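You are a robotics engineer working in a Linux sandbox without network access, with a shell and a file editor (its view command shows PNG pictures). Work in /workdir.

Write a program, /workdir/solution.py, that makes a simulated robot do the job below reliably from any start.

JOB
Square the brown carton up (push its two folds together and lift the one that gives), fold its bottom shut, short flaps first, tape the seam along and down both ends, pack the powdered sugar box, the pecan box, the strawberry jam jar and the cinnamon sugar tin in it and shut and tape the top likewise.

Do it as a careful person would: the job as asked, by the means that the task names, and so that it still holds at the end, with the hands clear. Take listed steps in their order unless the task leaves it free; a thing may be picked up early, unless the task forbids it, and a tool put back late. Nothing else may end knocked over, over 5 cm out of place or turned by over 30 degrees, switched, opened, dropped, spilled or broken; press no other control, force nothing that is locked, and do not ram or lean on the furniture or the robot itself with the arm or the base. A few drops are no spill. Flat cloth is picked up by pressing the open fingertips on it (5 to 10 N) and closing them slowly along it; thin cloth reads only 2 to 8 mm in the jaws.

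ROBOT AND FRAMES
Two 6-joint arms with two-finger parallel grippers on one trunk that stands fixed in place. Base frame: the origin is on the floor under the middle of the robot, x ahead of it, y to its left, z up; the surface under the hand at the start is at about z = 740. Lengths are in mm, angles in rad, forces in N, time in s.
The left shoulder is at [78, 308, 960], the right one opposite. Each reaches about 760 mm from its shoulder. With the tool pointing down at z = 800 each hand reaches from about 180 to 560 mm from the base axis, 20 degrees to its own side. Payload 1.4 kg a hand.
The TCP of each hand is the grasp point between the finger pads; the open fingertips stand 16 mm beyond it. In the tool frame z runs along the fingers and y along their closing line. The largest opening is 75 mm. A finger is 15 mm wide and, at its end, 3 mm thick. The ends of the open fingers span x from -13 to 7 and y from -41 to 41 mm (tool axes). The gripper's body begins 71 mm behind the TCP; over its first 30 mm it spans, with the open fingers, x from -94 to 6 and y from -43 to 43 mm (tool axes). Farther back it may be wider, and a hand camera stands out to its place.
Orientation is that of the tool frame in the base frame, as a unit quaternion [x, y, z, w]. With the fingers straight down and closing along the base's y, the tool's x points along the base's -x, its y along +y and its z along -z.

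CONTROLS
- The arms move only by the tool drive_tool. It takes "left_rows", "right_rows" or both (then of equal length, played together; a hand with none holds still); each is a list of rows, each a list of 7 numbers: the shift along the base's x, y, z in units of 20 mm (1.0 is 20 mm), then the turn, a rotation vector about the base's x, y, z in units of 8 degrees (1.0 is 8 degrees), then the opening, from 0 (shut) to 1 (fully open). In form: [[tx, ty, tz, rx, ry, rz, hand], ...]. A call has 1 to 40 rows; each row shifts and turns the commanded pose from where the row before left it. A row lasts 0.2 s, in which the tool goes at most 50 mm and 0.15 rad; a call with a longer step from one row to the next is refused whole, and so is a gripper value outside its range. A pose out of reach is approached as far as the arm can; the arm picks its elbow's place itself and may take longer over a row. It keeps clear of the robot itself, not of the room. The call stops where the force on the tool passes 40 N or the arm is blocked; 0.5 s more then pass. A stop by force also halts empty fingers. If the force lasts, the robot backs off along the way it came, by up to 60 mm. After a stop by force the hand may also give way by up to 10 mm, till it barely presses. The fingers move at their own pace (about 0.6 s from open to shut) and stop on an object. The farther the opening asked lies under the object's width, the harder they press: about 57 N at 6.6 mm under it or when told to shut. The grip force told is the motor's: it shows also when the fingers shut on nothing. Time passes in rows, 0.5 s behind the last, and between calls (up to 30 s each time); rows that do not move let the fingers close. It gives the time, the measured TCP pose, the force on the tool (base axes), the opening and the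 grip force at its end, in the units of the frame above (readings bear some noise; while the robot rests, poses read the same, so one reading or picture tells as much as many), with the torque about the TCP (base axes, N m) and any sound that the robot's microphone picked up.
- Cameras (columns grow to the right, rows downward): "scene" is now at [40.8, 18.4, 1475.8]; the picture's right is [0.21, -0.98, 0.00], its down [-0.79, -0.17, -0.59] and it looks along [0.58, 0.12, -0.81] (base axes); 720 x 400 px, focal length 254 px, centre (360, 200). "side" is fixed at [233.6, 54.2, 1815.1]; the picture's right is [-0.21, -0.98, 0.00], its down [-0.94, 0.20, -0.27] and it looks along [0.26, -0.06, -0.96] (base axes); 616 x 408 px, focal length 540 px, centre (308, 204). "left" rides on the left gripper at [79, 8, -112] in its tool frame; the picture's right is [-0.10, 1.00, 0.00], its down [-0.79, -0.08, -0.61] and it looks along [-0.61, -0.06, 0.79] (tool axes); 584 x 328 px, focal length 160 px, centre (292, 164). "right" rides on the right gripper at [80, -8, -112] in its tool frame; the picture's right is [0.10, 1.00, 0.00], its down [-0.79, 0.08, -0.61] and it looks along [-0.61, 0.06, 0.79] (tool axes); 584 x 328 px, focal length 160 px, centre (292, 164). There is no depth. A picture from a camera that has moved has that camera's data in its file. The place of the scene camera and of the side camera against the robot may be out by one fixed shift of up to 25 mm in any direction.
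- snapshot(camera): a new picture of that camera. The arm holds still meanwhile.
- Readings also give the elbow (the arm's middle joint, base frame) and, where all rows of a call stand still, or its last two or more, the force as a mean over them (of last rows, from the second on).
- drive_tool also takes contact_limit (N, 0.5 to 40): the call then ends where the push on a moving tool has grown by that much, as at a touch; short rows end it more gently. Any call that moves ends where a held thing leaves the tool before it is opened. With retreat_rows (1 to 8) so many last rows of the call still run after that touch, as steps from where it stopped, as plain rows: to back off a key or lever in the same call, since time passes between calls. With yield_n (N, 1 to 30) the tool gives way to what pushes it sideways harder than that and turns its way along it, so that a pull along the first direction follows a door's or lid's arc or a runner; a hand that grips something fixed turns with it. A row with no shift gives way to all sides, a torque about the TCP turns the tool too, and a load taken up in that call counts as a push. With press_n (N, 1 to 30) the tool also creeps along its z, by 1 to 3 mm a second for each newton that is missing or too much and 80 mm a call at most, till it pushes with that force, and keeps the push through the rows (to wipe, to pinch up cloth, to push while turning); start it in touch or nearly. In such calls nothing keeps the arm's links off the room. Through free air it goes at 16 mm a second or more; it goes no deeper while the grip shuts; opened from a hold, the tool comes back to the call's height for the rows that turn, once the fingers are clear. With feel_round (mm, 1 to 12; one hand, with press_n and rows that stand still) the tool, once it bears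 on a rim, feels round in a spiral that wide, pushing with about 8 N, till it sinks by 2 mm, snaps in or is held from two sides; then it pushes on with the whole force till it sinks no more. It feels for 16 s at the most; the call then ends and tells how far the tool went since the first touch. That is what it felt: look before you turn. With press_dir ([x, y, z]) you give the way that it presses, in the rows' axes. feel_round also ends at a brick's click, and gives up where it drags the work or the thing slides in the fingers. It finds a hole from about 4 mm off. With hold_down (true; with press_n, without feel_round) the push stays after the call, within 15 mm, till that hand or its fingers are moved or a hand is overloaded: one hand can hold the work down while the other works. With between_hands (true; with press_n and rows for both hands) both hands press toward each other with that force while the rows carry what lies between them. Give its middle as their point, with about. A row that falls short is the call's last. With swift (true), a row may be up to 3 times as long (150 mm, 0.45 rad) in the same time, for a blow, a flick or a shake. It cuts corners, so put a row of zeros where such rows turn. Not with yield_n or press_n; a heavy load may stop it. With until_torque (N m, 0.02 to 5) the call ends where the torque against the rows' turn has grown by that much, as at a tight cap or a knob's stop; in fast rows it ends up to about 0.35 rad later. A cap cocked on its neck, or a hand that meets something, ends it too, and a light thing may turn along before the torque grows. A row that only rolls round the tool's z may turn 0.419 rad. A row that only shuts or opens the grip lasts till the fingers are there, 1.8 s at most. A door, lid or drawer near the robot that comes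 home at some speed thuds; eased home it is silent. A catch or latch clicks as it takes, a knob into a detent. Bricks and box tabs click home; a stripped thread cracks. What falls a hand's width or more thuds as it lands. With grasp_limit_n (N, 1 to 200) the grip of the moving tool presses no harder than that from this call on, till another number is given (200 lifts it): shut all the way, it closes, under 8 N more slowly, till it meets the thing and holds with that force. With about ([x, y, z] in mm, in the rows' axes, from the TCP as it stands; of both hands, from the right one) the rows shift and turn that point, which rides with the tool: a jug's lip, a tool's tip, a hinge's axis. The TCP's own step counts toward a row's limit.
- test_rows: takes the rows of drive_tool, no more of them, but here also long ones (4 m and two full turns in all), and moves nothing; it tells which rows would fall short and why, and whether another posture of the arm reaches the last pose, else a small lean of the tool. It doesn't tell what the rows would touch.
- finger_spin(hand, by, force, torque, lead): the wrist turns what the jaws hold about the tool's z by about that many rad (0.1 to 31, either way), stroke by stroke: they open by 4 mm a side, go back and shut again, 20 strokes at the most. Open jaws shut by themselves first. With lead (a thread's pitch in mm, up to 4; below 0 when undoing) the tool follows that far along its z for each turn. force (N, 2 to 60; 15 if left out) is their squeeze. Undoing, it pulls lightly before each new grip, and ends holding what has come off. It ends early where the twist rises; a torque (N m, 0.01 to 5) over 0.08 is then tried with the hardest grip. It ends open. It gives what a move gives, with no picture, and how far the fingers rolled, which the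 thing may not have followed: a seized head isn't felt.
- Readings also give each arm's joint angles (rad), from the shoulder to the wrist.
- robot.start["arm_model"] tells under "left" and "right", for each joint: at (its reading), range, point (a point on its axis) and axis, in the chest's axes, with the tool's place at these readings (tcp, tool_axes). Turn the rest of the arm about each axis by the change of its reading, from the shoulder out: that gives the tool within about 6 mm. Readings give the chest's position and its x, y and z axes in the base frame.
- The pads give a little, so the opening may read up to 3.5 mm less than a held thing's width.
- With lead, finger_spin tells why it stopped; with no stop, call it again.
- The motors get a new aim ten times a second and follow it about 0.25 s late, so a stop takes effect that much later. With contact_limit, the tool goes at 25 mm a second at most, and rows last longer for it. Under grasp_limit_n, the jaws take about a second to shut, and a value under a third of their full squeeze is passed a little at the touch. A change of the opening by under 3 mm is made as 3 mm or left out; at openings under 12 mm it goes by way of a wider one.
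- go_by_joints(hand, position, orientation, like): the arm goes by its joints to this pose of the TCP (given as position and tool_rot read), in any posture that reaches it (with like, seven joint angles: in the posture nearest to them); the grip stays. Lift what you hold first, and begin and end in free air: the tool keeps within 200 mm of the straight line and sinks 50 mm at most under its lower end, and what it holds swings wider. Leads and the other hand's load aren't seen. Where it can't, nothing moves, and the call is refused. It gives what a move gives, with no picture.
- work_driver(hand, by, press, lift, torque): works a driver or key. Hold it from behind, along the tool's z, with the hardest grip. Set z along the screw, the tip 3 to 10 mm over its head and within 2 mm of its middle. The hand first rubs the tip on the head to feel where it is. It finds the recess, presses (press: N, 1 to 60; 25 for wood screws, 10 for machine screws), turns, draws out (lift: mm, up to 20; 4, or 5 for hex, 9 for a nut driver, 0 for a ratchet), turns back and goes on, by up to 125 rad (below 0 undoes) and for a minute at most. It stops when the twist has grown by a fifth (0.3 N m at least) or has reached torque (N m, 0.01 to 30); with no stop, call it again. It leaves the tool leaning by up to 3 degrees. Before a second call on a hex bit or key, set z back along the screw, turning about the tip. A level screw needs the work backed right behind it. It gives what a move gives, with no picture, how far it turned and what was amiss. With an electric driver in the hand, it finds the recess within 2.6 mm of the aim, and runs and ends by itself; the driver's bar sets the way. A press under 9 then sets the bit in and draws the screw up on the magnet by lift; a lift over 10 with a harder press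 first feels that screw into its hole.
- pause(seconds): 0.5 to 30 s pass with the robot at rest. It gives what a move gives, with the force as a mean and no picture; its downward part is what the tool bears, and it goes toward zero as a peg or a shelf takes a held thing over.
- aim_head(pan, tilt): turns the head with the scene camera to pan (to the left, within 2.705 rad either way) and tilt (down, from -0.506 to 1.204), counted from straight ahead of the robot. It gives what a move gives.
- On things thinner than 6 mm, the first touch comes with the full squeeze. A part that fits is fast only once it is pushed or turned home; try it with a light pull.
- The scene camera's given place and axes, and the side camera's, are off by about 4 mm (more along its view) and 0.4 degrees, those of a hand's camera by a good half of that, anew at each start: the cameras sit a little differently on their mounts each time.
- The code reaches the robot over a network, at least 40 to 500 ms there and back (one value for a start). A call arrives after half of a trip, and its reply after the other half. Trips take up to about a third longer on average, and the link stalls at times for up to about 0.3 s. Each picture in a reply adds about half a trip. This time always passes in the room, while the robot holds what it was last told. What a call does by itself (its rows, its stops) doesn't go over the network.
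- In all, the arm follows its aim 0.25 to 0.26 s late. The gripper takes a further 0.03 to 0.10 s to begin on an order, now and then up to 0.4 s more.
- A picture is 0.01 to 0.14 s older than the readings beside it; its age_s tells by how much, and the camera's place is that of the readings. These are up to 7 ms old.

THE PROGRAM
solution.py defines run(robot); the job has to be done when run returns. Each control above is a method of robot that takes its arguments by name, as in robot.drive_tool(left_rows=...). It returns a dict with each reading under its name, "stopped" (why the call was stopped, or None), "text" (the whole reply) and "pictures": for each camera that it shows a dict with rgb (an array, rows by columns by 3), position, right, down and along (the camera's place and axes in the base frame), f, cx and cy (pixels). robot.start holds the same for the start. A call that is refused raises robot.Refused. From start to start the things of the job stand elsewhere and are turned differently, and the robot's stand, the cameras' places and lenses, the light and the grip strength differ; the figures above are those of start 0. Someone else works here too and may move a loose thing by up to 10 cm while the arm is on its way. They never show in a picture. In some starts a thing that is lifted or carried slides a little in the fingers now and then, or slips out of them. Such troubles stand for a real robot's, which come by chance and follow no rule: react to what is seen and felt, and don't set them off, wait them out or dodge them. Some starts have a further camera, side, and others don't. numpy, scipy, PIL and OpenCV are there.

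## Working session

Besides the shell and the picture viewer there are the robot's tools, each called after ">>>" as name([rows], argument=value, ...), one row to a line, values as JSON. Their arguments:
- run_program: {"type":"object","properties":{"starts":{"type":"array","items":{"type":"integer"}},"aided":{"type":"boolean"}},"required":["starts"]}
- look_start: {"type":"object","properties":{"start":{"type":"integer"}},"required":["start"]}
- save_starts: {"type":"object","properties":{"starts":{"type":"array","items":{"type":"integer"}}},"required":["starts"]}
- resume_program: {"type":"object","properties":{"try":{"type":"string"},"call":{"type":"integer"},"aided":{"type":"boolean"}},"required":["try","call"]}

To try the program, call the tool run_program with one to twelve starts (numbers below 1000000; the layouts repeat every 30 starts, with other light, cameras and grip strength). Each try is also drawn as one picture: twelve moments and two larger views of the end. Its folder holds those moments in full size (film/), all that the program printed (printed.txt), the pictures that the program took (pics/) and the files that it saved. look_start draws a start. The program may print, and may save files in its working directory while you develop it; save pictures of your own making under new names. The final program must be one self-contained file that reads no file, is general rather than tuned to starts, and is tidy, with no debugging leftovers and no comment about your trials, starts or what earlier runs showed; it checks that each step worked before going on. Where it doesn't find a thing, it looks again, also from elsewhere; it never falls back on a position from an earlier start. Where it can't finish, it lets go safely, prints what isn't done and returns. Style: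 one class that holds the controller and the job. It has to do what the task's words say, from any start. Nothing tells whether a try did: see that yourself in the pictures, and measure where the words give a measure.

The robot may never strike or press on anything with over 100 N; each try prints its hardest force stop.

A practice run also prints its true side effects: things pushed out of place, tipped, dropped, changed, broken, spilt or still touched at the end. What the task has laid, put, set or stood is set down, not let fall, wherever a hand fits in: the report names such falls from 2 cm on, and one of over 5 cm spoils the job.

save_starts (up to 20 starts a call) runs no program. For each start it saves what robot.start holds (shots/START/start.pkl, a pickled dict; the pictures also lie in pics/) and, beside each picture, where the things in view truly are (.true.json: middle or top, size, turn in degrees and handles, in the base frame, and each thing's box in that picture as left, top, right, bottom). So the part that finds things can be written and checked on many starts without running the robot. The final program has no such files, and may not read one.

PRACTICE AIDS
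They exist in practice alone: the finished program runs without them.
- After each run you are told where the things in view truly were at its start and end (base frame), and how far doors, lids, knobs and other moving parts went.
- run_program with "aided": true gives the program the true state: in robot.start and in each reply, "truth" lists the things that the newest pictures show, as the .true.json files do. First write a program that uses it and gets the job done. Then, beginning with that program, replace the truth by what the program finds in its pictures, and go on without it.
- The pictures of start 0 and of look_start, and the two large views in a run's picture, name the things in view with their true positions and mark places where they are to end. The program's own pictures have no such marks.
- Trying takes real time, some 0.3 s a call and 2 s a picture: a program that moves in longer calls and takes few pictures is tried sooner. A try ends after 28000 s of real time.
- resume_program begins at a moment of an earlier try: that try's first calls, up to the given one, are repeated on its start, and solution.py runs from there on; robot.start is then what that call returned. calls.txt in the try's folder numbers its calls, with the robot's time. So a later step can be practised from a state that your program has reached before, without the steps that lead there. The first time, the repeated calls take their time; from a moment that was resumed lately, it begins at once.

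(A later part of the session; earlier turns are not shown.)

```bash
cd /workdir; cat src/c_see.py src/c_things.py
```

```text
    # ------------------------------------------------------------------ fitting shapes to pictures

    def picture(self, camera, cargo=True):
        """Takes a picture, with the camera's true pose and what the arms and their cargo hide."""
        shot = self.call('snapshot', camera=camera)['pictures'][camera]
        u, _, vt = np.linalg.svd(np.column_stack([shot['right'], shot['down'], shot['along']]))
        light = np.log(cv2.GaussianBlur(np.float32(shot['rgb']), (0, 0), .7) + DARK)
        view = Record(name=camera, place=vec(*shot['position']), axes=u @ vt, f=shot['f'], light=light,
                      centre=vec(shot['cx'], shot['cy']) - .5, fields={}, free=np.ones(light.shape[:2], np.float32),
                      arms=np.vstack([box_plates(*part) for hand in HANDS if hand != camera
                                      for part in self.arm_blocks(hand)]))
        if camera == 'scene':
            view.place, view.axes = view.place + self.scene_error[:3], turned(self.scene_error[3:]) @ view.axes
            view.pivot = view.place
            return view
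        (read, read_rot), (point, rot) = self.reading(camera), self.pose(camera)
        view.place, view.axes = point + rot @ read_rot.T @ (view.place - read), rot @ read_rot.T @ view.axes
        view.pivot, half = self.where(camera), self.width(camera) / 2
        finger = np.array([(7, -1, 18), (-13, 4, 18), (7, 4, 18), (7, 24, -62), (7, -1, -62), (-80, -1, -62)])
        finger = finger + (0, half, 0)
        body = [*product((6, -80), (-45, 45), (-64, -90)), (-11, -30, -150), (-11, 30, -150)]
        for corners in (finger, finger * (1, -1, 1), np.array(body), *self.arm[camera].outline * cargo):
            cv2.fillConvexPoly(view.free, cv2.convexHull(np.int32(self.project(view, point + corners @ rot.T))), 0)
        view.free = cv2.erode(view.free, np.ones((7, 7)))
        return view

    def arm_blocks(self, hand):
        places = self.forward(hand, self.joints(hand))[2]
        upper = block(places[1], frame(places[2] - places[1], vec(.01, 1, .02)), (-45, -45, 0), (45, 45, 300))
        return self.hand_blocks(hand, way(*self.pose(hand), grip=self.width(hand)), cargo=False) + [upper]

    @staticmethod
    def project(view, points):
        local = (points - view.place) @ view.axes
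        return local[..., :2] / np.maximum(local[..., 2:], 5) * view.f + view.centre

    @staticmethod
    def rays(view, pixels):
        return np.column_stack([(pixels - view.centre) / view.f, np.ones(len(pixels))]) @ view.axes.T

    @staticmethod
    def read(image, pixels):
        return map_coordinates(image, [pixels[..., 1], pixels[..., 0]], order=1, mode='nearest')

    @staticmethod
    def peek(view, image, pixels, layer=0):
        """The image's nearest pixels: rougher than `read`, and faster."""
        high, wide = view.free.shape
        columns, rows = (np.clip(pixels[..., k] + .5, 0, size - 1).astype(np.int32) for k, size in ((0, wide), (1, high)))
        return image.ravel()[(layer * high + rows) * wide + columns]

    def shows(self, view, points):
        """Which points are in the picture and not hidden by an arm."""
        pixels, depth = self.project(view, points), (points - view.place) @ view.axes[:, 2]
        return ((depth > 25) & (np.abs(pixels - view.centre) < view.centre - 3).all(1) & (self.peek(view, view.free, pixels) > 0)
                & (first_hit(view.arms, view.place, self.rays(view, pixels))[0] > depth))

    @staticmethod
    def edge_field(view, tint, blur):
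        """The sharp edges in a tint, one layer for each direction, the layers set one below the other."""
        if (tint, 0) not in view.fields:
            blends = np.float32([TINTS[name] for name in ((tint, 'tape') if tint == 'card' else (tint,))])
            image, layers = cv2.transform(view.light, blends), []
            fine, broad = ([cv2.Sobel(soft, -1, *order) / 8 for order in ((1, 0), (0, 1))]
                           for soft in (image, cv2.GaussianBlur(image, (0, 0), 3)))
            y, x = np.mgrid[-4:5, -4:5]
            for a in np.arange(DIRECTIONS) * 180 / DIRECTIONS:
                line = np.exp(-((x * cos(a) + y * sin(a)) / .6) ** 2 - ((y * cos(a) - x * sin(a)) / 3.6) ** 2)
                slope = cv2.filter2D(cv2.addWeighted(fine[0], cos(a), fine[1], sin(a), 0), -1, line / line.sum())
                sharp = np.abs(slope) - np.abs(cv2.addWeighted(broad[0], cos(a), broad[1], sin(a), 0)) * 1.2
                sharp = np.maximum(0, sharp if sharp.ndim == 2 else np.maximum(sharp[..., 0], sharp[..., 1])) ** 2
                layers.append(sharp)
            layers = np.array(layers)
            layers /= cv2.dilate(layers.max(0), np.ones((3, 3))) + FAINT ** 2
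            if tint == 'card':
                layers *= cv2.dilate(cv2.erode(np.clip(image[..., 1] * 14 - .8, 0, 1), np.ones((3, 3))), np.ones((7, 7)))
            view.fields[tint, 0] = layers.reshape(-1, layers.shape[2])
        if (tint, blur) not in view.fields:
            soft = cv2.GaussianBlur(view.fields[tint, 0], (0, 0), blur).reshape(DIRECTIONS, *view.free.shape)
            soft = np.minimum(1, (soft - soft.mean(0)) * (.9 + 1.6 * blur))
            soft[:, [0, -1]] = soft[:, :, [0, -1]] = 0
            view.fields[tint, blur] = soft.reshape(-1, soft.shape[2])
        return view.fields[tint, blur]

    def contours(self, view, plates, hidden=True):
        """Points on the plates' rims that should show as edges, a few pixels apart."""
        nearest = max(40, np.linalg.norm(plates[:, 0] - view.place, axis=1).min())
        apart = min(3.5 if view.name == 'scene' else 7, np.abs(plates[:, 1:3]).max() * view.f / nearest / 4)
        spacing, marks = max(4, .8 * apart * nearest / view.f), []
        for k, plate in enumerate(plates):
            if plate[3, 0]:
                marks += [(k, 1, cos(a), sin(a), 0, -sin(a), cos(a)) for a in range(0, 360, 6)]
            for side, sign in () if plate[3, 0] else product((1, 2), (1, -1)):
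                count = max(1, round(2 * np.linalg.norm(plate[side]) / spacing))
                marks += [(k, 1, u, sign, 0, 1, 0) if side == 1 else (k, 1, sign, u, 0, 0, 1)
                          for u in (2 * np.arange(count) + 1) / count - 1]
        marks = np.array(marks)
        index, mix = marks[:, 0].astype(int), marks[:, 1:4]
        points, run = (np.einsum('nk,nkd->nd', part, plates[index, :3]) for part in (mix, marks[:, 4:]))
        pixels, depth = self.project(view, points), (points - view.place) @ view.axes[:, 2]
        tangent = self.project(view, points + run / np.linalg.norm(run, axis=1)[:, None]) - pixels
        stretch = np.linalg.norm(tangent, axis=1)
        normal = tangent[:, ::-1] * (1, -1) / (stretch[:, None] + 1e-9)
        aside = np.maximum(1.2, 2.5 * view.f / np.maximum(depth, 25))[:, None] * normal
        (far_a, hit_a), (far_b, hit_b) = (first_hit(plates, view.place, self.rays(view, pixels + sign * aside))
                                          for sign in (1, -1))
        facing = np.cross(plates[:, 1], plates[:, 2])
        facing /= np.linalg.norm(facing, axis=1)[:, None]
        rim = (far_a > 1e5) != (far_b > 1e5)
        jump = np.abs(((plates[hit_a, 0] - plates[hit_b, 0]) * facing[hit_a]).sum(1))
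        crease = (np.abs((facing[hit_a] * facing[hit_b]).sum(1)) < .8) & (far_a + far_b > 2 * depth - 1)
        real = (np.maximum(far_a, far_b) > 1e5) | crease | ((jump > 6) & (np.abs(far_a - far_b) > 9 + .01 * depth))
        real &= first_hit(plates * vec(1, .99, .99, 1)[:, None], view.place, self.rays(view, pixels))[0] > depth - 3
        real &= (stretch * depth > .25 * view.f) & (self.shows(view, points) if hidden else True)
        kept = np.flatnonzero(real)[np.argsort(~rim[real], kind='stable')]
        kept = kept[np.unique(np.floor(pixels[kept] / apart) @ (1, 1e5), return_index=True)[1]]
        normal = (normal * np.where(far_a > far_b, 1, -1)[:, None])[kept]
        return Record(index=index[kept], mix=mix[kept], points=points[kept], pixels=pixels[kept], normal=normal,
                      rim=rim[kept], layer=np.int32(np.round(np.arctan2(*normal.T[::-1]) / np.pi * DIRECTIONS)) % DIRECTIONS)

    def match(self, view, tint, blur, pixels, layer):
        """How well each point lies on an edge that runs its way, up to 1."""
        return self.peek(view, self.edge_field(view, tint, blur), pixels, layer)

    def fit(self, view, build, start, doubt, tint):
        """Moves the parameters of a shape, within their covariance, till its edges lie on the picture's.

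        Tells the parameters and their new covariance, how many points should show, the share of
        these that do, and a score to compare fits by.
        """
        root, count, random = np.linalg.cholesky(doubt), len(start), np.random.default_rng(0)

        def linear(change):
            marks = self.contours(view, build(start + root @ change))
            nudged = [self.project(view, np.einsum('nk,nkd->nd', marks.mix,
                                                   build(start + root @ (change + step))[marks.index, :3]))
                      for step in np.eye(count) / 20]
            return marks, (np.array(nudged) - marks.pixels) * 20

        def worth(changes, blur):
            pixels = marks.pixels + np.tensordot(changes, slopes, 1)
            return self.match(view, tint, blur, pixels, marks.layer).sum(1) * .4 - (changes ** 2).sum(1) / 2

        marks, slopes = linear(np.zeros(count))
        if len(marks.index) < 8:
            return Record(values=start, doubt=doubt, points=0, share=0., score=0.)
        _, sway, modes = np.linalg.svd((slopes * marks.normal).sum(2).T / math.sqrt(len(marks.index)), full_matrices=False)
        modes = modes[:max(1, (sway > .4).sum())]
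        crowd = random.normal(size=(1200, len(modes))) * random.uniform(.4, 1.5, (1200, 1)) @ modes
        for blur in (4, 4, 2, 2, 2, 1) if sway[0] > 3 else (2, 2, 1, 1):
            best = crowd[np.argsort(-worth(crowd, blur))[:50]]
            mixes = random.integers(50, size=(3, 500))
            crowd = np.vstack([best, best[mixes[0]] + .45 * (best[mixes[1]] - best[mixes[2]])])
        change = crowd[np.argmax(worth(crowd, 1))]
        for reach in (2.5, 1.7, 1.2):
            marks, slopes = linear(change)
            across, offsets = (slopes * marks.normal).sum(2).T, np.arange(-6, 6.1, .5)
            probes = marks.pixels[:, None] + offsets[:, None] * marks.normal[:, None]
            probes[..., 1] += marks.layer[:, None] * len(view.free)
            profile = self.read(self.edge_field(view, tint, 0), probes)
            base = change
            for _ in range(3):
                miss = offsets - (across @ (change - base))[:, None]
                pull = profile * np.exp(-(miss / reach) ** 2 / 2)
                support = pull.sum(1)
                weight = (.8 if view.name == 'scene' else .25) * support / (support + 1)
                knowledge = across.T @ (across * weight[:, None]) + np.eye(count)
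                error = (pull * miss).sum(1) / (support + 1e-9)
                change = change + np.linalg.solve(knowledge, 1.4 * across.T @ (weight * error) - change)
        found = (profile * np.exp(-(miss / 2) ** 2 / 2)).max(1)
        return Record(values=start + root @ change, doubt=root @ np.linalg.inv(knowledge) @ root.T, points=len(found),
                      share=found.sum() / max(1, len(found)), score=(found - .45).sum() - change @ change / 2)

    def scan(self, view, build, tint, middle, reach, period, count=3):
        """The best few (x, y, yaw) near a place where a shape's outline stands out in its tint."""
        scale = view.f / max(60, (middle - view.place) @ view.axes[:, 2])
        radius = np.linalg.norm(self.contours(view, build(vec(*middle[:2], 0)), False).points - middle, axis=1).max()
        step = np.clip(radius / 16, 1.4 / scale, 4.5 / scale)
        turns = np.linspace(-90 - period / 2, -90 + period / 2, 1 + int(period * radius / step / 80), endpoint=False)
        shifts = np.array(list(product(np.arange(-reach, reach + 1, step), repeat=2))) @ np.eye(2, 3)
        image, scores = view.light @ np.float32(TINTS[tint]), []
        for yaw in turns:
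            marks = self.contours(view, build(vec(*middle[:2], yaw)), False)
            rim = np.flatnonzero(marks.rim)[::1 + marks.rim.sum() // 50]
            pixels, aside = self.project(view, marks.points[rim] + shifts[:, None]), marks.normal[rim] * step * scale
            contrast = self.peek(view, image, pixels - aside) - self.peek(view, image, pixels + aside)
            scores.append((np.tanh(contrast / .1) * self.peek(view, view.free, pixels)).mean(1))
        scores, found = np.array(scores), []
        for _ in range(count):
            turn, k = np.unravel_index(scores.argmax(), scores.shape)
            found.append(Record(values=vec(*(middle + shifts[k])[:2], turns[turn]), score=scores.max()))
            near = np.abs(wrap(turns - turns[turn], period or 360)) < 20
            scores[np.ix_(near, np.linalg.norm(shifts - shifts[k], axis=1) < 30)] = -1
        return found

    def measure(self, views, build, start, spread, tint, least=.5):
        """Fits a shape to several pictures, and learns from them how far off the cameras and hands are."""
        n, hands = len(start), [view.name for view in views if view.name in HANDS]
        state = np.concatenate([start, np.zeros(30)])
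        doubt = block_diag(np.diag(np.square(spread)), self.doubt * bool(hands), np.diag(np.tile(HAND_DOUBT, 2) ** 2))
        fits = {}
        for view in views:
            link = np.eye(n + 6, n + 30)
            if view.name in HANDS:
                k = HANDS.index(view.name)
                places, axes = self.forward(view.name, self.joints(view.name))[2:]
                link[n:, n:] = np.eye(6, 30, 18 + 6 * k)
                link[n:, n + 6 + 6 * k:n + 12 + 6 * k] = np.hstack([np.radians(np.cross(axes, view.pivot - places)), axes]).T
            before = link @ doubt @ link.T + np.eye(n + 6) * 1e-6
            fit = fits[view.name] = self.fit(view, lambda v: shifted(build(v[:n]), view.pivot, -v[n:]), link @ state, before, tint)
            fit.good = fit.share > least and fit.points > 14
            if fit.good:
                rot = turned(fit.values[-3:])
                view.place = view.pivot + rot @ (view.place - view.pivot) + fit.values[n:-3]
                view.axes = rot @ view.axes
                gain = doubt @ link.T @ np.linalg.inv(before)
                state, doubt = state + gain @ (fit.values - link @ state), doubt - gain @ (before - fit.doubt) @ gain.T
        if hands:
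            self.doubt = doubt[n:n + 18, n:n + 18]
            self.scene_error = self.scene_error + state[n:n + 6]
            for k, arm in enumerate(self.arm.values()):
                offset = state[n + 6 + 6 * k:n + 12 + 6 * k]
                arm.offset, arm.q = arm.offset + offset, arm.q + offset
                arm.bias = arm.bias + state[n + 18 + 6 * k:n + 21 + 6 * k]
        return state[:n], fits

    # ------------------------------------------------------------------ seeing the carton

    @staticmethod
    def carton_values(carton):
        return vec(*carton.foot[:2], carton.yaw, carton.shear, 0, 0, 0, *carton.flaps.values(), *carton.under.values())

    @staticmethod
    def carton_from(carton, values):
        return changed(carton, foot=vec(*values[:2], TABLE), yaw=values[2], shear=values[3], tilt=values[4:7],
                       flaps=dict(zip(SIDES, values[7:11])))

    @staticmethod
    def carton_plates(carton, values):
        """The carton's faces for (x, y, yaw, shear, rise, two tilts, four flaps, the four at the other end)."""
        axes, shear = rot_z(values[2]), values[3]
        if carton.hinge:
            middle = vec(*values[:2], TABLE + carton.hinge - 51.5)
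        else:
            middle, axes = vec(*values[:2], TABLE) + axes @ vec(70 * cos(shear), 0, CARD + 70 * sin(shear)), axes @ rot_x(90)
        plates = tube_plates(middle, axes, shear, dict(zip(SIDES, values[7:11])), dict(zip(SIDES, values[11:])))
        return shifted(plates, middle, vec(0, 0, *values[4:7], 0))

    @staticmethod
    def carton_spread(carton, shift, loose):
        """How far each of the carton's values may be off; a loose carton may hang askew in a hand."""
        flat = not carton.hinge and carton.shear < 8
        flaps = [.5 if flat or carton.taped else 4 if carton.hinge else 2] * 4
        under = [.5 if flat or carton.under['near'] > 45 else 2.5] * 4
        return vec(shift, shift, shift / 2.5, 1 if flat else 3, *vec(1, .4, .4) * (6 if loose else 1), *flaps, *under)

    def track(self, view, carton, shift, loose=False):
        """Fits the carton to one picture; tells the fit, with the carton that it gives."""
        fit = self.fit(view, lambda values: self.carton_plates(carton, values), self.carton_values(carton),
                       np.diag(self.carton_spread(carton, shift, loose) ** 2), 'card')
        fit.carton = self.carton_from(carton, fit.values)
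        return fit

    def swing_flaps(self, view, carton, names):
        """The carton with each of these flaps at the angle where it best matches the picture."""
        def worth(option):
            marks = self.contours(view, self.carton_plates(option, self.carton_values(option)))
            return (self.match(view, 'card', 1, marks.pixels, marks.layer) - .25).sum()

        for name in names:
            now = carton.flaps[name]
            options = [changed(carton, flaps={**carton.flaps, name: angle})
                       for angle in (now, *range(-6, 125 if name in HANDS else 95, 6))]
            carton = max(options, key=lambda option: worth(option) - min(1.5, abs(option.flaps[name] - now) / 10))
        return carton

    def find_carton(self, view, shapes, middle, reach):
        """The best fit of any of these shapes, turned any way, within reach of a place."""
        rough = []
        for shape in shapes:
            rest = self.carton_values(shape)[3:]
            stand_out = self.scan(view, lambda v: self.carton_plates(shape, vec(*v, *rest)), 'card', middle, reach, 180)
            grid = product(*(at + vec(-80, 0, 80) for at in middle[:2]), (-135, -90, -45, 0))
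            for (x, y, yaw), shift in [(place.values, 8) for place in stand_out] + [(place, 40) for place in grid]:
                rough.append(self.track(view, changed(shape, foot=vec(x, y, TABLE), yaw=yaw), shift))
        rough.sort(key=lambda fit: (.4 - fit.share) * fit.points)
        return max((self.track(view, fit.carton, 8) for fit in rough[:4]), key=lambda fit: fit.score)

    def other_shapes(self):
        """How else the carton may lie or stand at this point of the job."""
        def shape(hinge, flaps, under):
            return changed(self.carton, hinge=hinge, shear=88, flaps=flaps, under=under, taped=flaps is SHUT)

        if any(thing.done for thing in self.things):
            return []
        if not self.sealed:
            return [shape(0, STRAIGHT, STRAIGHT), shape(HINGE_INVERTED, STRAIGHT, STRAIGHT)]
        return [shape(0, STRAIGHT, SHUT), shape(HINGE_UPRIGHT, STRAIGHT, SHUT), shape(HINGE_INVERTED, SHUT, STRAIGHT)]

    def look(self, *hands, flaps=(), shears=(), anyhow=False, loose=False):
        """Measures the carton, and these hands against it.

        It may have other angles at these flaps, have one of these shears, or lie anyhow.
        """
        cameras = ['scene', *(hand for hand in hands if hand != self.gun.held)]
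        views, old = [self.picture(camera) for camera in cameras], self.carton
        fit = max((self.track(views[0], changed(old, shear=shear), shift, loose)
                   for shear, shift in product((old.shear, *shears), (8, 30))), key=lambda fit: fit.score)
        if flaps:
            fit = self.track(views[0], self.swing_flaps(views[0], fit.carton, flaps), 8, loose)
        if anyhow and fit.share < .6:
            other = self.find_carton(views[0], [fit.carton, *self.other_shapes()], old.foot, 140)
            fit = other if other.share > .5 and other.score > fit.score + 3 else fit
        if fit.share < .42 and fit.points > 40:
            raise Trouble('the carton does not show as it should')
        carton = fit.carton
        values, _ = self.measure(views, lambda values: self.carton_plates(carton, values),
                                 self.carton_values(carton), self.carton_spread(carton, 4, loose), 'card')
        self.carton, self.views = self.carton_from(carton, values), dict(zip(cameras, views))
        if self.gun.held in hands:
            self.sight_roller(views[0])

    def look_at_flaps(self, **how):
        """Looks at the standing carton with no hand on it: long flaps that stay down are held by tape."""
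        self.look(flaps=('near', 'far'), **how)
        flaps = self.carton.flaps
        taped = min(flaps['near'], flaps['far']) > 72
        self.carton = changed(self.carton, taped=taped, flaps=dict(SHUT) if taped else flaps)

    def carried(self, w, old):
        """A waypoint that was meant for the carton as it was thought to stand before."""
        turn = rot_z(self.carton.yaw - old.yaw)
        return changed(w, point=self.carton.foot + turn @ (w.point - old.foot), rot=turn @ w.rot)

    def line_up(self, **ways):
        """Takes hands to waypoints close to the carton, and puts them right by what the cameras show."""
        for hand, w in ways.items():
            if np.linalg.norm(self.aim(hand).point - w.point) > 45:
                self.travel(hand, w)
        for _ in range(3):
            old = self.carton
            self.go(10, **ways)
            self.settle(*ways)
            self.look(*ways)
            if np.linalg.norm(self.carton.foot - old.foot) > 30 or abs(self.carton.yaw - old.yaw) > 12:
                raise Trouble('the carton is not where it was')
            ways = {hand: self.carried(w, old) for hand, w in ways.items()}
            miss = max(np.linalg.norm(self.aim(hand).point - w.point) for hand, w in ways.items())
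            if miss < 9:
                break
        if miss > 3:
            self.go(10, **ways)

    def tape_shows(self, camera, xs=(), end=0):
        """Whether tape shows on the seam at these places along it, and at three down an end wall."""
        view, top = self.views[camera], self.carton.hinge + 6
        points = np.array([self.at(x, 0, top) for x in xs]
                          + [self.at(104 * end, 0, top - down) for down in (11, 26, 42) if end])
        red = view.light @ np.float32(TINTS['red'])
        on, beside = ([self.read(red, self.project(view, points + self.along(0, y, 0))) for y in ys]
                      for ys in ((-15, -9, 9, 15), (-48, -40, 40, 48)))
        return (np.median(on, 0) - np.median(beside, 0) > .04) & self.shows(view, points)

    # ------------------------------------------------------------------ seeing the other things

    def thing_plates(self, thing, foot, yaw):
        """What shows of a thing in its tint."""
        if thing is self.gun:
            return placed(GUN_RED, foot, rot_z(yaw))
        if thing.disc:
            return disc_plates(foot + UP * thing.size[2], LEVEL, thing.disc)
        return box_plates(*self.thing_block(changed(thing, foot=foot, yaw=yaw)))

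    def find(self, view, thing, middle, reach):
        """Looks for a thing within reach of a place in one picture, and notes where it is if it shows."""
        def build(values):
            return self.thing_plates(thing, vec(*values[:2], middle[2] + sum(values[3:])), values[2])

        best = Record(score=0)
        for place in self.scan(view, build, thing.tint, middle, reach, thing.period):
            fit = self.fit(view, build, vec(*place.values, 0), np.diag(np.square((5, 5, 4, 2.5))), thing.tint)
            fit.score = place.score * fit.share * (fit.points > 10)
            best = max(best, fit, key=lambda option: option.score)
        self.seen = best
        if best.score > .2:
            thing.foot = vec(*best.values[:2], middle[2])
            thing.yaw += wrap(best.values[2] - thing.yaw, thing.period) if thing.period else 0
        return best.score > .2

    def look_at(self, thing, hand, reach):
        """Finds a thing with a hand's camera; tells how far it is from where it was thought to be."""
        foot, yaw = thing.foot, thing.yaw
        self.settle(hand)
        if not self.find(self.picture(hand), thing, foot, reach):
            raise Trouble(f'the {thing.name} is not where it was')
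        return np.linalg.norm(thing.foot - foot) + abs(thing.yaw - yaw)

    def gun_in_hand(self, hold):
        """The gun's origin and axes, for a pose of the right tool in the gun's own frame."""
        point, rot = self.pose('right')
        return point - rot @ hold.rot.T @ hold.point, rot @ hold.rot.T

    def check_hold(self):
        """Measures how the gun lies in the fingers; tells by how many degrees it has turned in them."""
        def slid(move):
            return way(TAPING_HOLD.point + move[:3], turned(move[3:]) @ TAPING_HOLD.rot)

        hold = self.gun.hold
        start = vec(*(hold.point - TAPING_HOLD.point), *turn_of(hold.rot @ TAPING_HOLD.rot.T)) * (1, 0, 0, 0, 1, 0)
        fit = self.fit(self.picture('right', cargo=False), lambda move: placed(GUN_RED, *self.gun_in_hand(slid(move))),
                       start, np.diag(np.square((6, 2, 3, 1.5, 4, 1.5))), 'red')
        if fit.share > .5:
            self.gun.hold = slid(fit.values)
        return np.linalg.norm(turn_of(self.gun.hold.rot @ TAPING_HOLD.rot.T))

    def sight_roller(self, view):
        """Puts the right hand's place right by where the scene camera shows the gun, across its line of sight."""
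        origin, axes = self.gun_in_hand(self.gun.hold)
        middle, roller = origin + axes @ vec(30, 0, 29), origin + axes @ ROLLER
        fit = self.fit(view, lambda move: shifted(placed(GUN_RED, origin, axes), middle, move),
                       np.zeros(6), np.diag(np.square((5, 5, 5, 2, 2, 2))), 'red')
        if fit.share > .5:
            miss = middle + fit.values[:3] + turned(fit.values[3:]) @ (roller - middle) - roller
            sight = unit(roller - view.place)
            self.arm['right'].bias = self.arm['right'].bias + miss - sight * (miss @ sight)

    def find_edge(self, view):
        """The table's near edge: the last place, going out, that is much darker than its top."""
        points = np.array([[(x, y, TABLE) for y in range(-500, 301, 20)] for x in range(120, 460, 4)])
        red = np.quantile(self.read(view.light[..., 0], self.project(view, points)), .65, axis=1)
        return points[np.flatnonzero(red < red[-12:].mean() - .3).max(initial=0), 0, 0] + 4

    def find_things(self, view, reach=150):
        """Finds the tray and the things still to be packed, and tells which of these show."""
        tray = self.tray
        self.find(view, tray, *((vec(480, 130, TABLE), 280) if tray.foot is None else (tray.foot, reach)))
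        return [thing for thing in self.things if tray.foot is not None and not thing.done and not thing.held
                and self.find(view, thing, tray.foot + UP * 4 if thing.foot is None else thing.foot, reach)]

    def face_work(self, turn=GLANCES[0]):
        if np.abs(vec(*self.reply['head pan, tilt']) - turn).max() > .03:
            self.call('aim_head', pan=turn[0], tilt=turn[1])

    def glances(self):
        """Pictures of the table with the head turned the usual way, then other ways."""
        for turn in GLANCES:
            self.face_work(turn)
            yield self.picture('scene')

    def find_again(self):
        """Looks for the carton, however it may lie now, and for the tape gun."""
        self.face_work(GLANCES[(self.lost - 1) % 3])
        if self.carton.hinge:
            self.look_at_flaps(anyhow=True)
        else:
            self.look(shears=(2, 20, 35, 50, 65, 78, 88), anyhow=True)
        gun = self.gun
        if not gun.held and not self.find(self.picture('right'), gun, gun.foot, 160):
            self.find(self.views['scene'], gun, gun.foot, 200)
        if gun.rest and not gun.held and (math.dist(gun.foot, gun.rest[0]) > 70 or abs(gun.yaw - gun.rest[1]) > 20):
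            gun.rest = None
        self.face_work()
        self.lost = 0

    def survey(self):
        """Finds the table's edge, the flat carton, the tray with the things, and the tape gun."""
        flat = Record(foot=ZERO, yaw=-90, shear=2, hinge=0, flaps=STRAIGHT, under=STRAIGHT, taped=False)
        for hand in HANDS:
            self.step(hand, UP * max(0, 970 - self.where(hand)[2]))
        self.go(40, by_joints=True, left=self.aside('left'), right=way(vec(400, -540, 960), tool(-20, 15, 160)))
        for view in self.glances():
            self.edge = self.edge or self.find_edge(view)
            fit = self.find_carton(view, [flat], vec(470, -230, TABLE), 240)
            self.carton = fit.carton if fit.share > .5 else self.carton
            self.find_things(view)
            if not self.find(view, self.gun, vec(490, -540, TABLE), 220):
                self.find(self.picture('right'), self.gun, vec(490, -540, TABLE), 200)
            missing = [thing.name for thing in (self.tray, *self.things, self.gun) if thing.foot is None]
            if self.carton and not missing:
                self.face_work()
                return self.choose_spot()
        raise Trouble('nothing shows of the ' + ', '.join(missing or ['carton']))
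```

```bash
cd /workdir; cat src/d_open.py src/e_flaps.py
```

```text
    # ------------------------------------------------------------------ the carton's frame

    def at(self, x, y, z):
        """A point of the carton's frame, z above the table."""
        return self.carton.foot + rot_z(self.carton.yaw) @ vec(x, y, z)

    def along(self, x, y, z):
        return rot_z(self.carton.yaw) @ vec(x, y, z)

    def tool(self, heading, tilt, camera):
        """A tool's axes, with headings counted from the carton's X."""
        return rot_z(self.carton.yaw) @ tool(heading, tilt, camera)

    def astray(self, shift, turn):
        """Whether the carton is farther than this off the work spot."""
        return np.linalg.norm(self.carton.foot - self.spot.foot) > shift or abs(self.carton.yaw - self.spot.yaw) > turn

    def carton_blocks(self):
        carton, axes = self.carton, rot_z(self.carton.yaw)
        if carton.hinge:
            top = carton.hinge + 6 + FLAP * max(0, *map(cos, carton.flaps.values()))
            return [block(carton.foot, axes, (-104, -74, 0), (104, 74, top))]
        side, deep = axes @ rot_y(-carton.shear), 4 + 30 * sin(carton.shear)
        return [block(self.at(-102, 0, 4), side, (0, -127, -deep), (WIDTH, 127, 4)),
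                block(self.at(102, 0, 4), side, (0, -127, -4), (WIDTH, 127, deep)),
                block(self.at(-102, 0, 4) + side[:, 0] * WIDTH, axes, (0, -127, -deep), (LENGTH, 127, 4))]

    # ------------------------------------------------------------------ squaring up

    def choose_backstop(self):
        """The left fingertips on the table at the left fold, their edge as high as its crease."""
        blocks = self.room(carton=False)[1:] + [
            block(self.carton.foot, rot_z(self.carton.yaw), (-88, -127, 0), (100, 127, 150)),
            block(ZERO, LEVEL, (0, -900, 600), (1200, 900, TABLE - 10))]
        options = ((None, [way(self.at(x, 0, 0), self.tool(heading, tilt, heading + side), TIP, 0,
                               self.along(push, 0, -5)) for x, push in ((-120, 0), (-104, 18))])
                   for tilt, (heading, side) in product(
                       (44, 38, 50), ((20, -90), (35, -90), (5, -90), (50, -90), (-10, 90), (-25, 90))))
        return self.choose('left', options, blocks, enough=14)

    def on_fold(self, start, shear, force):
        """Carries the right fold from a waypoint on it to this shear; the hand rights itself on the way."""
        rise = self.along(cos(shear) - cos(start.shear), 0, sin(shear) - sin(start.shear)) * 140
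        righting = np.cross(start.rot[:, 2], self.tool(100, start.lean, 0)[:, 2])
        turn = unit(righting) * math.degrees(math.asin(np.linalg.norm(righting)))
        return moved(start, rise, rot=turned(turn * np.interp(shear, (65, 115), (0, 1))) @ start.rot,
                     force=self.along(force[0], 0, force[1]))

    def choose_pusher(self, wider=0):
        """The right fingers at the right fold: one on the table, the other as high as the crease."""
        shear = self.carton.shear

        def ways(tilt, heading, lean):
            grip = 8.6 / sin(tilt) - 6 + wider
            start = way(self.at(102 + 140 * cos(shear), 0, 3 + 140 * sin(shear)),
                        self.tool(heading, tilt, heading + 90), (4, grip / 2 + 1.5, 16), grip)
            start = moved(start, shear=shear, lean=lean)
            return [moved(start, self.along(20, 0, 0)), self.on_fold(start, shear + 8, (-22, 0)),
                    self.on_fold(start, 65, (-7, -3)), self.on_fold(start, 100, (-3, -10)),
                    self.on_fold(start, 135, (-2, -10))]

        options = ((option, ways(*option)) for option in product((30, 24, 36), (170, 150, 130, 115), (6, 16, 26)))
        return self.choose('right', options, self.room(carton=False)[1:], enough=12)

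    def flap_pinch(self, middle, axes, slant, x, back=0., dip=5., grip=0.):
        """The left fingers on the upper near flap of a tube with this middle and these axes."""
        rot = rot_z(slant) @ rot_y(dip) @ frame(vec(1, 0, 0), vec(0, 1, 0))
        return way(middle + axes @ (vec(x, -113, 72) - rot[:, 2] * back), axes @ rot, grip=grip)

    def choose_pinch(self):
        """The left hand's grasp of the lying tube, slanted enough for the lower finger to pass the side flap."""
        middle, axes = self.at(12, 0, 74), rot_z(self.carton.yaw)
        upright = self.spot.foot + UP * 127, rot_z(self.spot.yaw) @ rot_x(-90)
        options = (((slant, x, dip), [self.flap_pinch(middle, axes, slant, x, 85, dip + 3, 60),
                                      self.flap_pinch(middle, axes, slant, x, 0, dip),
                                      self.flap_pinch(*upright, slant, x, 0, 0)])
                   for dip, (x, slant) in product((5, 14, 20), ((-35, 30), (-35, 37), (-15, 25), (-50, 37))))
        return self.choose('left', options, self.room(carton=False)[1:], enough=10)

    def outline(self):
        return np.array([self.at(x, y, 5) for x in range(-100, 241, 34) for y in range(-127, 128, 42)])

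    def rate_place(self, floor):
        """How well the flat carton can be opened, bent over and stood up where it lies."""
        leaning = np.array([self.at(-104 - z, y, z) for z in (10, 30, 50) for y in range(-127, 128, 32)])
        others = self.room(carton=False)[1:]
        worth = min(self.gaps(self.outline(), others).min() + 4, self.gaps(leaning, others).min() - 8,
                    min(self.at(-120, 0, 0)[0], self.at(272, 0, 0)[0]) - self.edge - 10,
                    self.carton.foot[0] - max(self.edge + 70, 375), 34 - abs(self.carton.yaw + 86))
        for rating in (lambda: self.choose_backstop()[0], lambda: self.choose_pusher()[0], lambda: self.best_push()[0] + 6):
            if worth > floor:
                worth = min(worth, rating())
        return worth

    def as_if(self, shift, turn, question, *arguments):
        """Answers a question about the carton as if it were shifted and turned."""
        home = self.carton
        self.carton = changed(home, foot=home.foot + shift, yaw=home.yaw + turn)
        answer = question(*arguments)
        self.carton = home
        return answer

    def slide_path(self, shift, turn):
        """The stops (shift, turn) of a slide that keeps the carton off other things, and its rate."""
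        others, best = self.room(carton=False)[1:], (-1e9, None)
        now = min(10, self.gaps(self.outline(), others).min())
        for via in (shift / 2, shift * vec(1, 0, 0), shift * vec(0, 1, 0)):
            for early in (turn / 2, 0, turn):
                stops = np.array([(0, 0, 0, 0), (*via, early), (*shift, turn)])
                places = np.vstack([np.linspace(a, b, 5)[1:] for a, b in zip(stops, stops[1:])])
                outlines = np.vstack([self.as_if(p[:3], p[3], self.outline) for p in places])
                worth = self.gaps(outlines, others).min() - now + 15
                if worth > best[0]:
                    best = (worth, [(via, early), (shift, turn)])
                if worth >= 14:
                    return best
        return best

    def choose_press(self, hand, x, path):
        """Fingertips over the flat carton, on it, and on it at each stop of a slide."""
        spots = [self.as_if(*stop, self.at, x, -25, 6) for stop in [(ZERO, 0), *path]]
        heading = -45 if hand == 'left' else 10
        options = ((None, [way(p, tool(heading, tilt, heading + 180), TIP, 0)
                           for p in (spots[0] + UP * 40, *spots)]) for tilt in range(0, 49, 8))
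        return self.choose(hand, options, self.room(carton=False)[1:], enough=12)

    def better_place(self):
        """The shortest slide of the flat carton that leaves room and reach for both hands."""
        yaw, best = self.carton.yaw, (min(14, self.rate_place(-1e9)), None)
        turns = {0, *(wrap(goal - yaw) for goal in (-100, -88) if abs(goal - yaw) > 10)}
        moves = [(2.5 + math.hypot(x, y) / 50 + abs(turn) / 12, vec(x, y, 0), turn)
                 for x, y, turn in product(range(-125, 51, 25), range(-150, 126, 25), turns)]
        for cost, shift, turn in sorted(moves, key=lambda move: move[0]):
            if 14 - cost <= best[0]:
                break
            worth = min(14, self.as_if(shift, turn, self.rate_place, best[0] + cost))
            if worth - cost > best[0]:
                clear, path = self.slide_path(shift, turn)
                if min(worth, clear) - cost > best[0] and (not turn or self.choose_press('left', -55, path)[0] >= 8):
                    best = (min(worth, clear) - cost, path)
        return best[1]

    def slide_flat(self, path):
        """Slides the flat carton, under the fingertips, through stops (shift, turn)."""
        both = self.choose_press('left', -55, path)[0] >= 8
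        plans = {hand: self.choose_press(hand, x, path)[2]
                 for hand, x in ({'left': -55, 'right': 150} if both else {'right': 60}).items()}
        old, press, ways = self.carton, -4.5 * UP, {}
        self.line_up(**{hand: plan[0] for hand, plan in plans.items()})
        for hand, plan in plans.items():
            stops = [self.carried(w, old) for w in plan[1:]]
            ways[hand] = [stops[0], way(force=press)]
            for a, b in zip(stops, stops[1:]):
                slide = b.point - a.point
                ways[hand] += [way(force=press + 3.5 * slide / max(10, np.linalg.norm(slide))), b]
            ways[hand].append(way(force=press))
        self.go(8, **ways)
        self.carton = changed(self.carton, foot=self.carton.foot + path[-1][0], yaw=self.carton.yaw + path[-1][1])
        self.let_go(**{hand: UP * 50 for hand in plans})
        self.park(*plans)
        self.look()

    def skim(self, **moves):
        """Feels for the table with these hands (waypoint, shift), then skims over it by the shifts."""
        self.go(6, **{hand: [moved(w, -3 * UP, force=ZERO), way(force=-2.5 * UP)] for hand, (w, _) in moves.items()})
        level = {hand: moved(w, UP * (self.where(hand) - w.point)[2], force=ZERO) for hand, (w, _) in moves.items()}
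        self.go(5, **{hand: [moved(w, UP * 2), moved(w, UP * 2 + moves[hand][1]),
                             moved(w, moves[hand][1], force=-4 * UP)] for hand, w in level.items()})

    def push_folds(self, push, wider):
        """Pushes the two folds together, lifts the right one as it gives, and bends the tube over."""
        stop, pusher, old = moved(self.choose_backstop()[2][0], force=ZERO), self.choose_pusher(wider)[2][0], self.carton
        for up in (55, 22):
            self.line_up(left=moved(stop, UP * up), right=moved(pusher, UP * up))
            stop, pusher, old = self.carried(stop, old), self.carried(pusher, old), self.carton
        if pusher.shear < 12:
            self.skim(left=(stop, self.along(20, 0, 0)), right=(pusher, self.along(-26, 0, 0)))
        else:
            self.skim(left=(stop, self.along(18, 0, 0)))
            self.go(5, right=[moved(pusher, UP * 4), moved(pusher, self.along(-24, 0, 4))])

        def carry(*stages):
            """Takes the fold through (shear, push, press); tells how much it lags behind the last."""
            self.go(6, left=[way(force=self.along(.7 * push, 0, -5)) for _, push, _ in stages],
                    right=[self.on_fold(start, max(shear, start.shear), (-push, -press))
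                           for shear, push, press in stages])
            return (self.where('right') - self.aim('right').point) @ self.along(1, 0, 0)

        start = moved(pusher, self.along(-22, 0, 0))
        carry((0, 10 if pusher.shear < 12 else 5, 1))
        start = moved(start, self.where('right') - start.point)
        if start.shear < 12 and (carry((10, 10, 0), (10, push, 0), (10, push, 0)) < -30
                                 or carry((17, 15, 0), (25, 12, 1), (45, 8.5, 2)) > 10):
            carry((3, 7, 0))
        elif carry((60, 7, 3), (75, 6, 4), (90, 4.5, 6), (92, 3.5, 11)) > 22:
            carry((40, 0, 0))
        else:
            return self.bend_over(start, stop)
        self.let_go(left=self.along(-20, 0, 50), right=self.along(40, 0, 45))

    def bend_over(self, start, stop):
        """Presses the upright tube's corner far past square, so that it springs back to square."""
        start = moved(start, self.along(1, 0, 0) * ((self.where('right') - self.aim('right').point)
                                                    @ self.along(.5, 0, 0)))
        self.go(15, left=[way(force=ZERO), moved(stop, self.along(-10, 0, 70)),
                          moved(stop, self.along(-130, 0, 150))])
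        self.go(7, right=[self.on_fold(start, shear, (push, -10))
                          for shear, push in ((105, -3), (120, -2), (130, -1.5), (137, -1.5))])
        self.go(7, right=[self.on_fold(start, shear, (-1, -3)) for shear in (128, 115, 100)])
        self.let_go(right=self.along(15, 0, 50))

    def square_up(self):
        """Slides the flat carton to where both hands can work on it, and opens it to a square tube."""
        for _ in range(3):
            path = self.carton.shear < 12 and self.better_place()
            if not path:
                break
            self.slide_flat(path)
        self.push_folds(*((19, 0), (26, 0), (26, -4), (26, 4))[self.attempt % 4])
        self.park(*HANDS)
        self.carton.shear = 88
        self.look(shears=(2, 20, 35, 50, 65, 78))

    def pinch_flap(self):
        self.go(rows=4, left=way(grip=0), squeeze=200)
        if not .8 < self.width('left') < 7:
            raise Trouble('the left fingers have missed the flap')

    def best_push(self):
        """How well the left hand can take the tube after a push away from the robot, and that push."""
        def rating():
            far_end = np.array([self.at(x, y, 5) for x in (-104, 0, 104) for y in (0, 60, 127)])
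            return min(12, self.gaps(far_end, self.room(carton=False)[1:]).min(), self.choose_pinch()[0])

        best = (-1e9, 0)
        for by in (0, 35, 60, 90, 120):
            if best[0] < 12 - by / 20:
                best = max(best, (self.as_if(self.along(0, by, 0), 0, rating) - by / 20, by))
        return best

    def push_tube(self):
        """Pushes the lying tube away from the robot, if the left arm has no room to take it there."""
        by = self.best_push()[1]
        if by:
            x, z = 70 * cos(self.carton.shear), 140 * sin(self.carton.shear) - 8
            stops = (-165, z + 55), (-165, z), (by - 143, z), (by - 160, z), (by - 160, z + 55)
            options = ((None, [way(self.at(x, *stop), self.tool(-90, tilt, -90), TIP, OPEN) for stop in stops])
                       for tilt in (0, 8, -8, 16))
            old, ways = self.carton, self.choose('right', options, self.room(carton=False)[1:], enough=12)[2]
            self.line_up(right=ways[0])
            self.go(7, right=[self.carried(w, old) for w in ways[1:]])
            self.carton = changed(self.carton, foot=self.at(0, by, 0))
            self.park('right')
            self.look()

    def stand_up(self):
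        """Takes the lying carton by its upper near flap and stands it on the work spot, near end up."""
        def lying():
            return self.at(140 * cos(self.carton.shear), 0, 74), rot_z(self.carton.yaw)

        self.find_things(self.picture('scene'), 40)
        self.choose_spot()
        self.push_tube()
        hinge, (slant, x, dip) = HINGE_UPRIGHT if self.sealed else HINGE_INVERTED, self.choose_pinch()[1]
        self.line_up(left=self.flap_pinch(*lying(), slant, x, 85, dip + 3, 60))
        self.go(8, left=self.flap_pinch(*lying(), slant, x, 0, dip, 60))
        self.pinch_flap()
        middle, turn, tail, path = lying()[0], wrap(self.spot.yaw - self.carton.yaw), hinge - 51.5, []
        for u in np.linspace(0, 1, 7):
            tilted = rot_z(self.carton.yaw + turn * u) @ rot_x(-90 * u)
            place = middle + (self.spot.foot - middle) * u
            place[2] = TABLE + tail * sin(90 * u) + 74 * cos(90 * u) + 25
            path.append(self.flap_pinch(place, tilted, slant, x, 0, dip * (1 - u)))
        self.go(12, left=path)
        self.go(5, left=self.flap_pinch(self.spot.foot + UP * (tail + 5), tilted, slant, x, 0, 0))
        self.carton = changed(self.carton, foot=self.spot.foot, yaw=self.spot.yaw, shear=85, hinge=hinge)
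        self.look(loose=True, anyhow=True)
        if not self.carton.hinge:
            raise Trouble('the carton does not stand')
        if self.astray(10, 4):
            held = self.aim('left')
            goal = self.as_if(self.spot.foot - self.carton.foot, self.spot.yaw - self.carton.yaw,
                              self.carried, held, self.carton)
            self.go(5, left=[moved(held, UP * 22), moved(goal, UP * 22), goal])
            self.carton = changed(self.carton, foot=self.spot.foot, yaw=self.spot.yaw)
            self.look(loose=True)
        for _ in range(2):
            if self.carton.shear < 85:
                self.pull_square()
                self.look(loose=True)
        self.go(rows=4, left=way(grip=50))
        self.step('left', self.along(-50, 0, 60))
        self.park('left')
        self.look(anyhow=True)

    def pull_square(self):
        """While the left hand holds the far flap, the right one draws the near right corner past square."""
        top, x = self.carton.hinge + FLAP, 100 - 45 * cos(self.carton.shear)
        stops = [(x - 28, -38, top + 30), (x - 28, -38, top - 22), (132, -42, top - 22), (75, -40, top - 22),
                 (70, -38, top + 30)]
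        options = ((None, [way(self.at(*stop), self.tool(heading, tilt, camera), TIP, 0) for stop in stops])
                   for tilt, heading, camera in product((15, 25, 35), (60, 90), (-60, -90, -120)))
        above, *ways = self.choose('right', options, self.hand_blocks('left'), enough=12)[2]
        self.travel('right', above)
        self.go(6, right=ways)
        self.park('right')

    # ------------------------------------------------------------------ folding the flaps

    def on_short_flap(self, side, angle, grip=OPEN, out=0., push=1.):
        """The right hand astride a short flap's crease, its inner finger bearing on the flap.

        While the flap is steep the finger's sloping back cams its edge over, so that the push is
        mostly downward and the light carton stays put.
        """
        inward = vec(-side, 0, 0)
        up_flap, off_flap = (inward * sin(angle) + UP * cos(angle),
                             UP * sin(angle) - inward * cos(angle))
        if angle < 45:
            tip = up_flap * FLAP - unit(inward + UP) * 18
        else:
            tip = up_flap * np.interp(angle, (45, 90), (FLAP - 18, 56))
        tip = vec(side * LENGTH / 2, -30, self.carton.hinge) + tip + off_flap * 3.5 + UP * out
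        lean = np.interp(angle, (58, 112), (36, 0))
        rot = rot_y(-side * lean) @ tool(90, np.interp(angle, (45, 130), (14 - 7 * side, 3)), -90)
        slant = np.interp(angle, (0, 55, 90), (16, 20, 0))
        force = (inward * sin(slant) - UP * cos(slant)) * push * np.interp(
            angle, (0, 20, 45, 70, 100, 160), (3.3, 4, 6.5, 7.5, 4, 1.5))
        return way(self.at(*tip), rot_z(self.carton.yaw) @ rot, (-3, side * (grip / 2 + 1.5), 16), grip,
                   self.along(*force))

    def fold_short(self, side):
        """Folds a short flap far into the carton, so that it springs back to level."""
        name = 'right' if side > 0 else 'left'
        self.line_up(right=self.on_short_flap(side, 0, out=35, push=0))
        self.go(6, right=self.on_short_flap(side, 0, push=0))
        for part in ((12, 25), (35, 45, 60), (75, 95)):
            self.go(5, right=[self.on_short_flap(side, angle) for angle in part])
        if side * (self.where('right') - self.aim('right').point) @ self.along(1, 0, 0) > 18:
            self.let_go(right=UP * 70)
        else:
            farthest = (160, 26) if self.carton.hinge == HINGE_INVERTED else (152, 33)
            self.go(4, right=[self.on_short_flap(side, *stop) for stop in ((120, 56), (140, 44), farthest)])
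            self.go(6, right=[self.on_short_flap(side, 140, 42), self.on_short_flap(side, 117, 54, push=0)])
            self.go(12, right=[self.on_short_flap(side, 80, 54, 35, 0), self.on_short_flap(side, 45, 54, 55, 0)])
            self.carton.flaps[name] = 92
        self.look('right', flaps=[name])
        if self.carton.flaps[name] > 62:
            self.folded.append(side)

    def open_shorts(self):
        """The sides of the short flaps that are still up; first the one whose push squares the carton."""
        return sorted({-1, 1} - {*self.folded}, key=lambda side: side * (90.5 - self.carton.shear))

    def fold_next_short(self):
        self.return_gun()
        self.centre_open()
        self.fold_short(self.open_shorts()[0])

    def on_long_flap(self, side, angle, back=0., lift=0., grip=0., press=0.):
        """The left fingers round the left end of a long flap that is folded by this angle."""
        fold = rot_x(side * angle)
        point = vec(-88 - back, side * WIDTH / 2, self.carton.hinge + 4 + lift) + fold @ vec(0, 0, 50)
        rot = rot_z(self.carton.yaw) @ rot_y(back / 8 * sin(angle)) @ fold @ tool(0, 82, 180)
        return way(self.at(*point), rot, grip=grip, force=-press * UP)

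    def presser(self, y, up, press=0., grip=0., x=77.):
        """The right hand's farther fingertip on the right end of the long flaps."""
        rot = self.tool(100, 16, 195) if x < 100 else self.tool(75, 38, 215)
        side = np.sign(rot[:, 1] @ self.along(0, 1, 0))
        return way(self.at(x, y, self.carton.hinge + 6 + up), rot, (-3, side * grip / 2, 16), grip, -press * UP)

    def keeper(self, up, press=0., back=0.):
        """The left fingertips on both long flaps, astride the seam."""
        return way(self.at(-60 - back, 0, self.carton.hinge + 6 + up), self.tool(0, 49, 180), (7, 0, 16), 30,
                   -press * UP)

    def roll_long(self, side, press):
        """Pinches a long flap and rolls it over as far as the lower finger lets it."""
        name = 'far' if side > 0 else 'near'
        self.line_up(left=self.on_long_flap(side, self.carton.flaps[name], 60, grip=44))
        start = self.carton.flaps[name]
        self.go(10, left=self.on_long_flap(side, start, grip=44))
        self.pinch_flap()
        self.go(10, left=[self.on_long_flap(side, a, press=press) for a in np.linspace(start, 74, 7)])
        self.carton.flaps[name] = 74

    def leave_long(self, side):
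        self.go(rows=4, left=self.on_long_flap(side, 72, 0, 3, 16))
        self.go(10, left=self.on_long_flap(side, 72, 55, 3, 16))

    def fold_longs(self):
        """Folds both long flaps, the right hand holding each in turn, and leaves the left one on both."""
        self.roll_long(1, 4.5)
        self.look(loose=True)
        self.travel('right', self.presser(10, 55, x=125))
        self.go(10, right=[self.presser(20, 38), self.presser(20, 14), self.presser(20, 14, 5)])
        self.leave_long(1)
        self.go(5, right=self.presser(20, 0, 11))
        self.carton.flaps['far'] = 88
        self.roll_long(-1, 4)
        self.go(6, right=[self.presser(26, 39, 4), *(self.presser(26, 39, 4, grip) for grip in (14, 28, 42))], rows=2)
        self.go(6, right=self.presser(21, 14, 10, 42))
        self.leave_long(-1)
        self.go(5, right=self.presser(21, 0, 16, 42))
        self.carton.flaps.update(near=88, far=88)
        self.go(12, left=[self.on_long_flap(-1, 72, 75, 40, 16), self.keeper(45, back=30), self.keeper(22)])
        self.look('left')
        self.go(5, left=self.keeper(0))
        self.go(rows=5, left=self.keeper(0, 9), right=self.presser(21, 0, 0, 42))
        self.go(12, right=[self.presser(21, 30, 0, 42), self.presser(0, 55, 0, 42, 125)])

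    def shut_flaps(self):
        """Folds the long flaps, and tacks them with tape while the left hand keeps them down."""
        self.return_gun()
        self.centre_open()
        self.fold_longs()
        self.roll_seam(20)
        self.let_go(left=self.along(-60, 0, 60))
        self.look_at_flaps()
        if not self.carton.taped:
            raise Trouble('the long flaps have sprung open')
```

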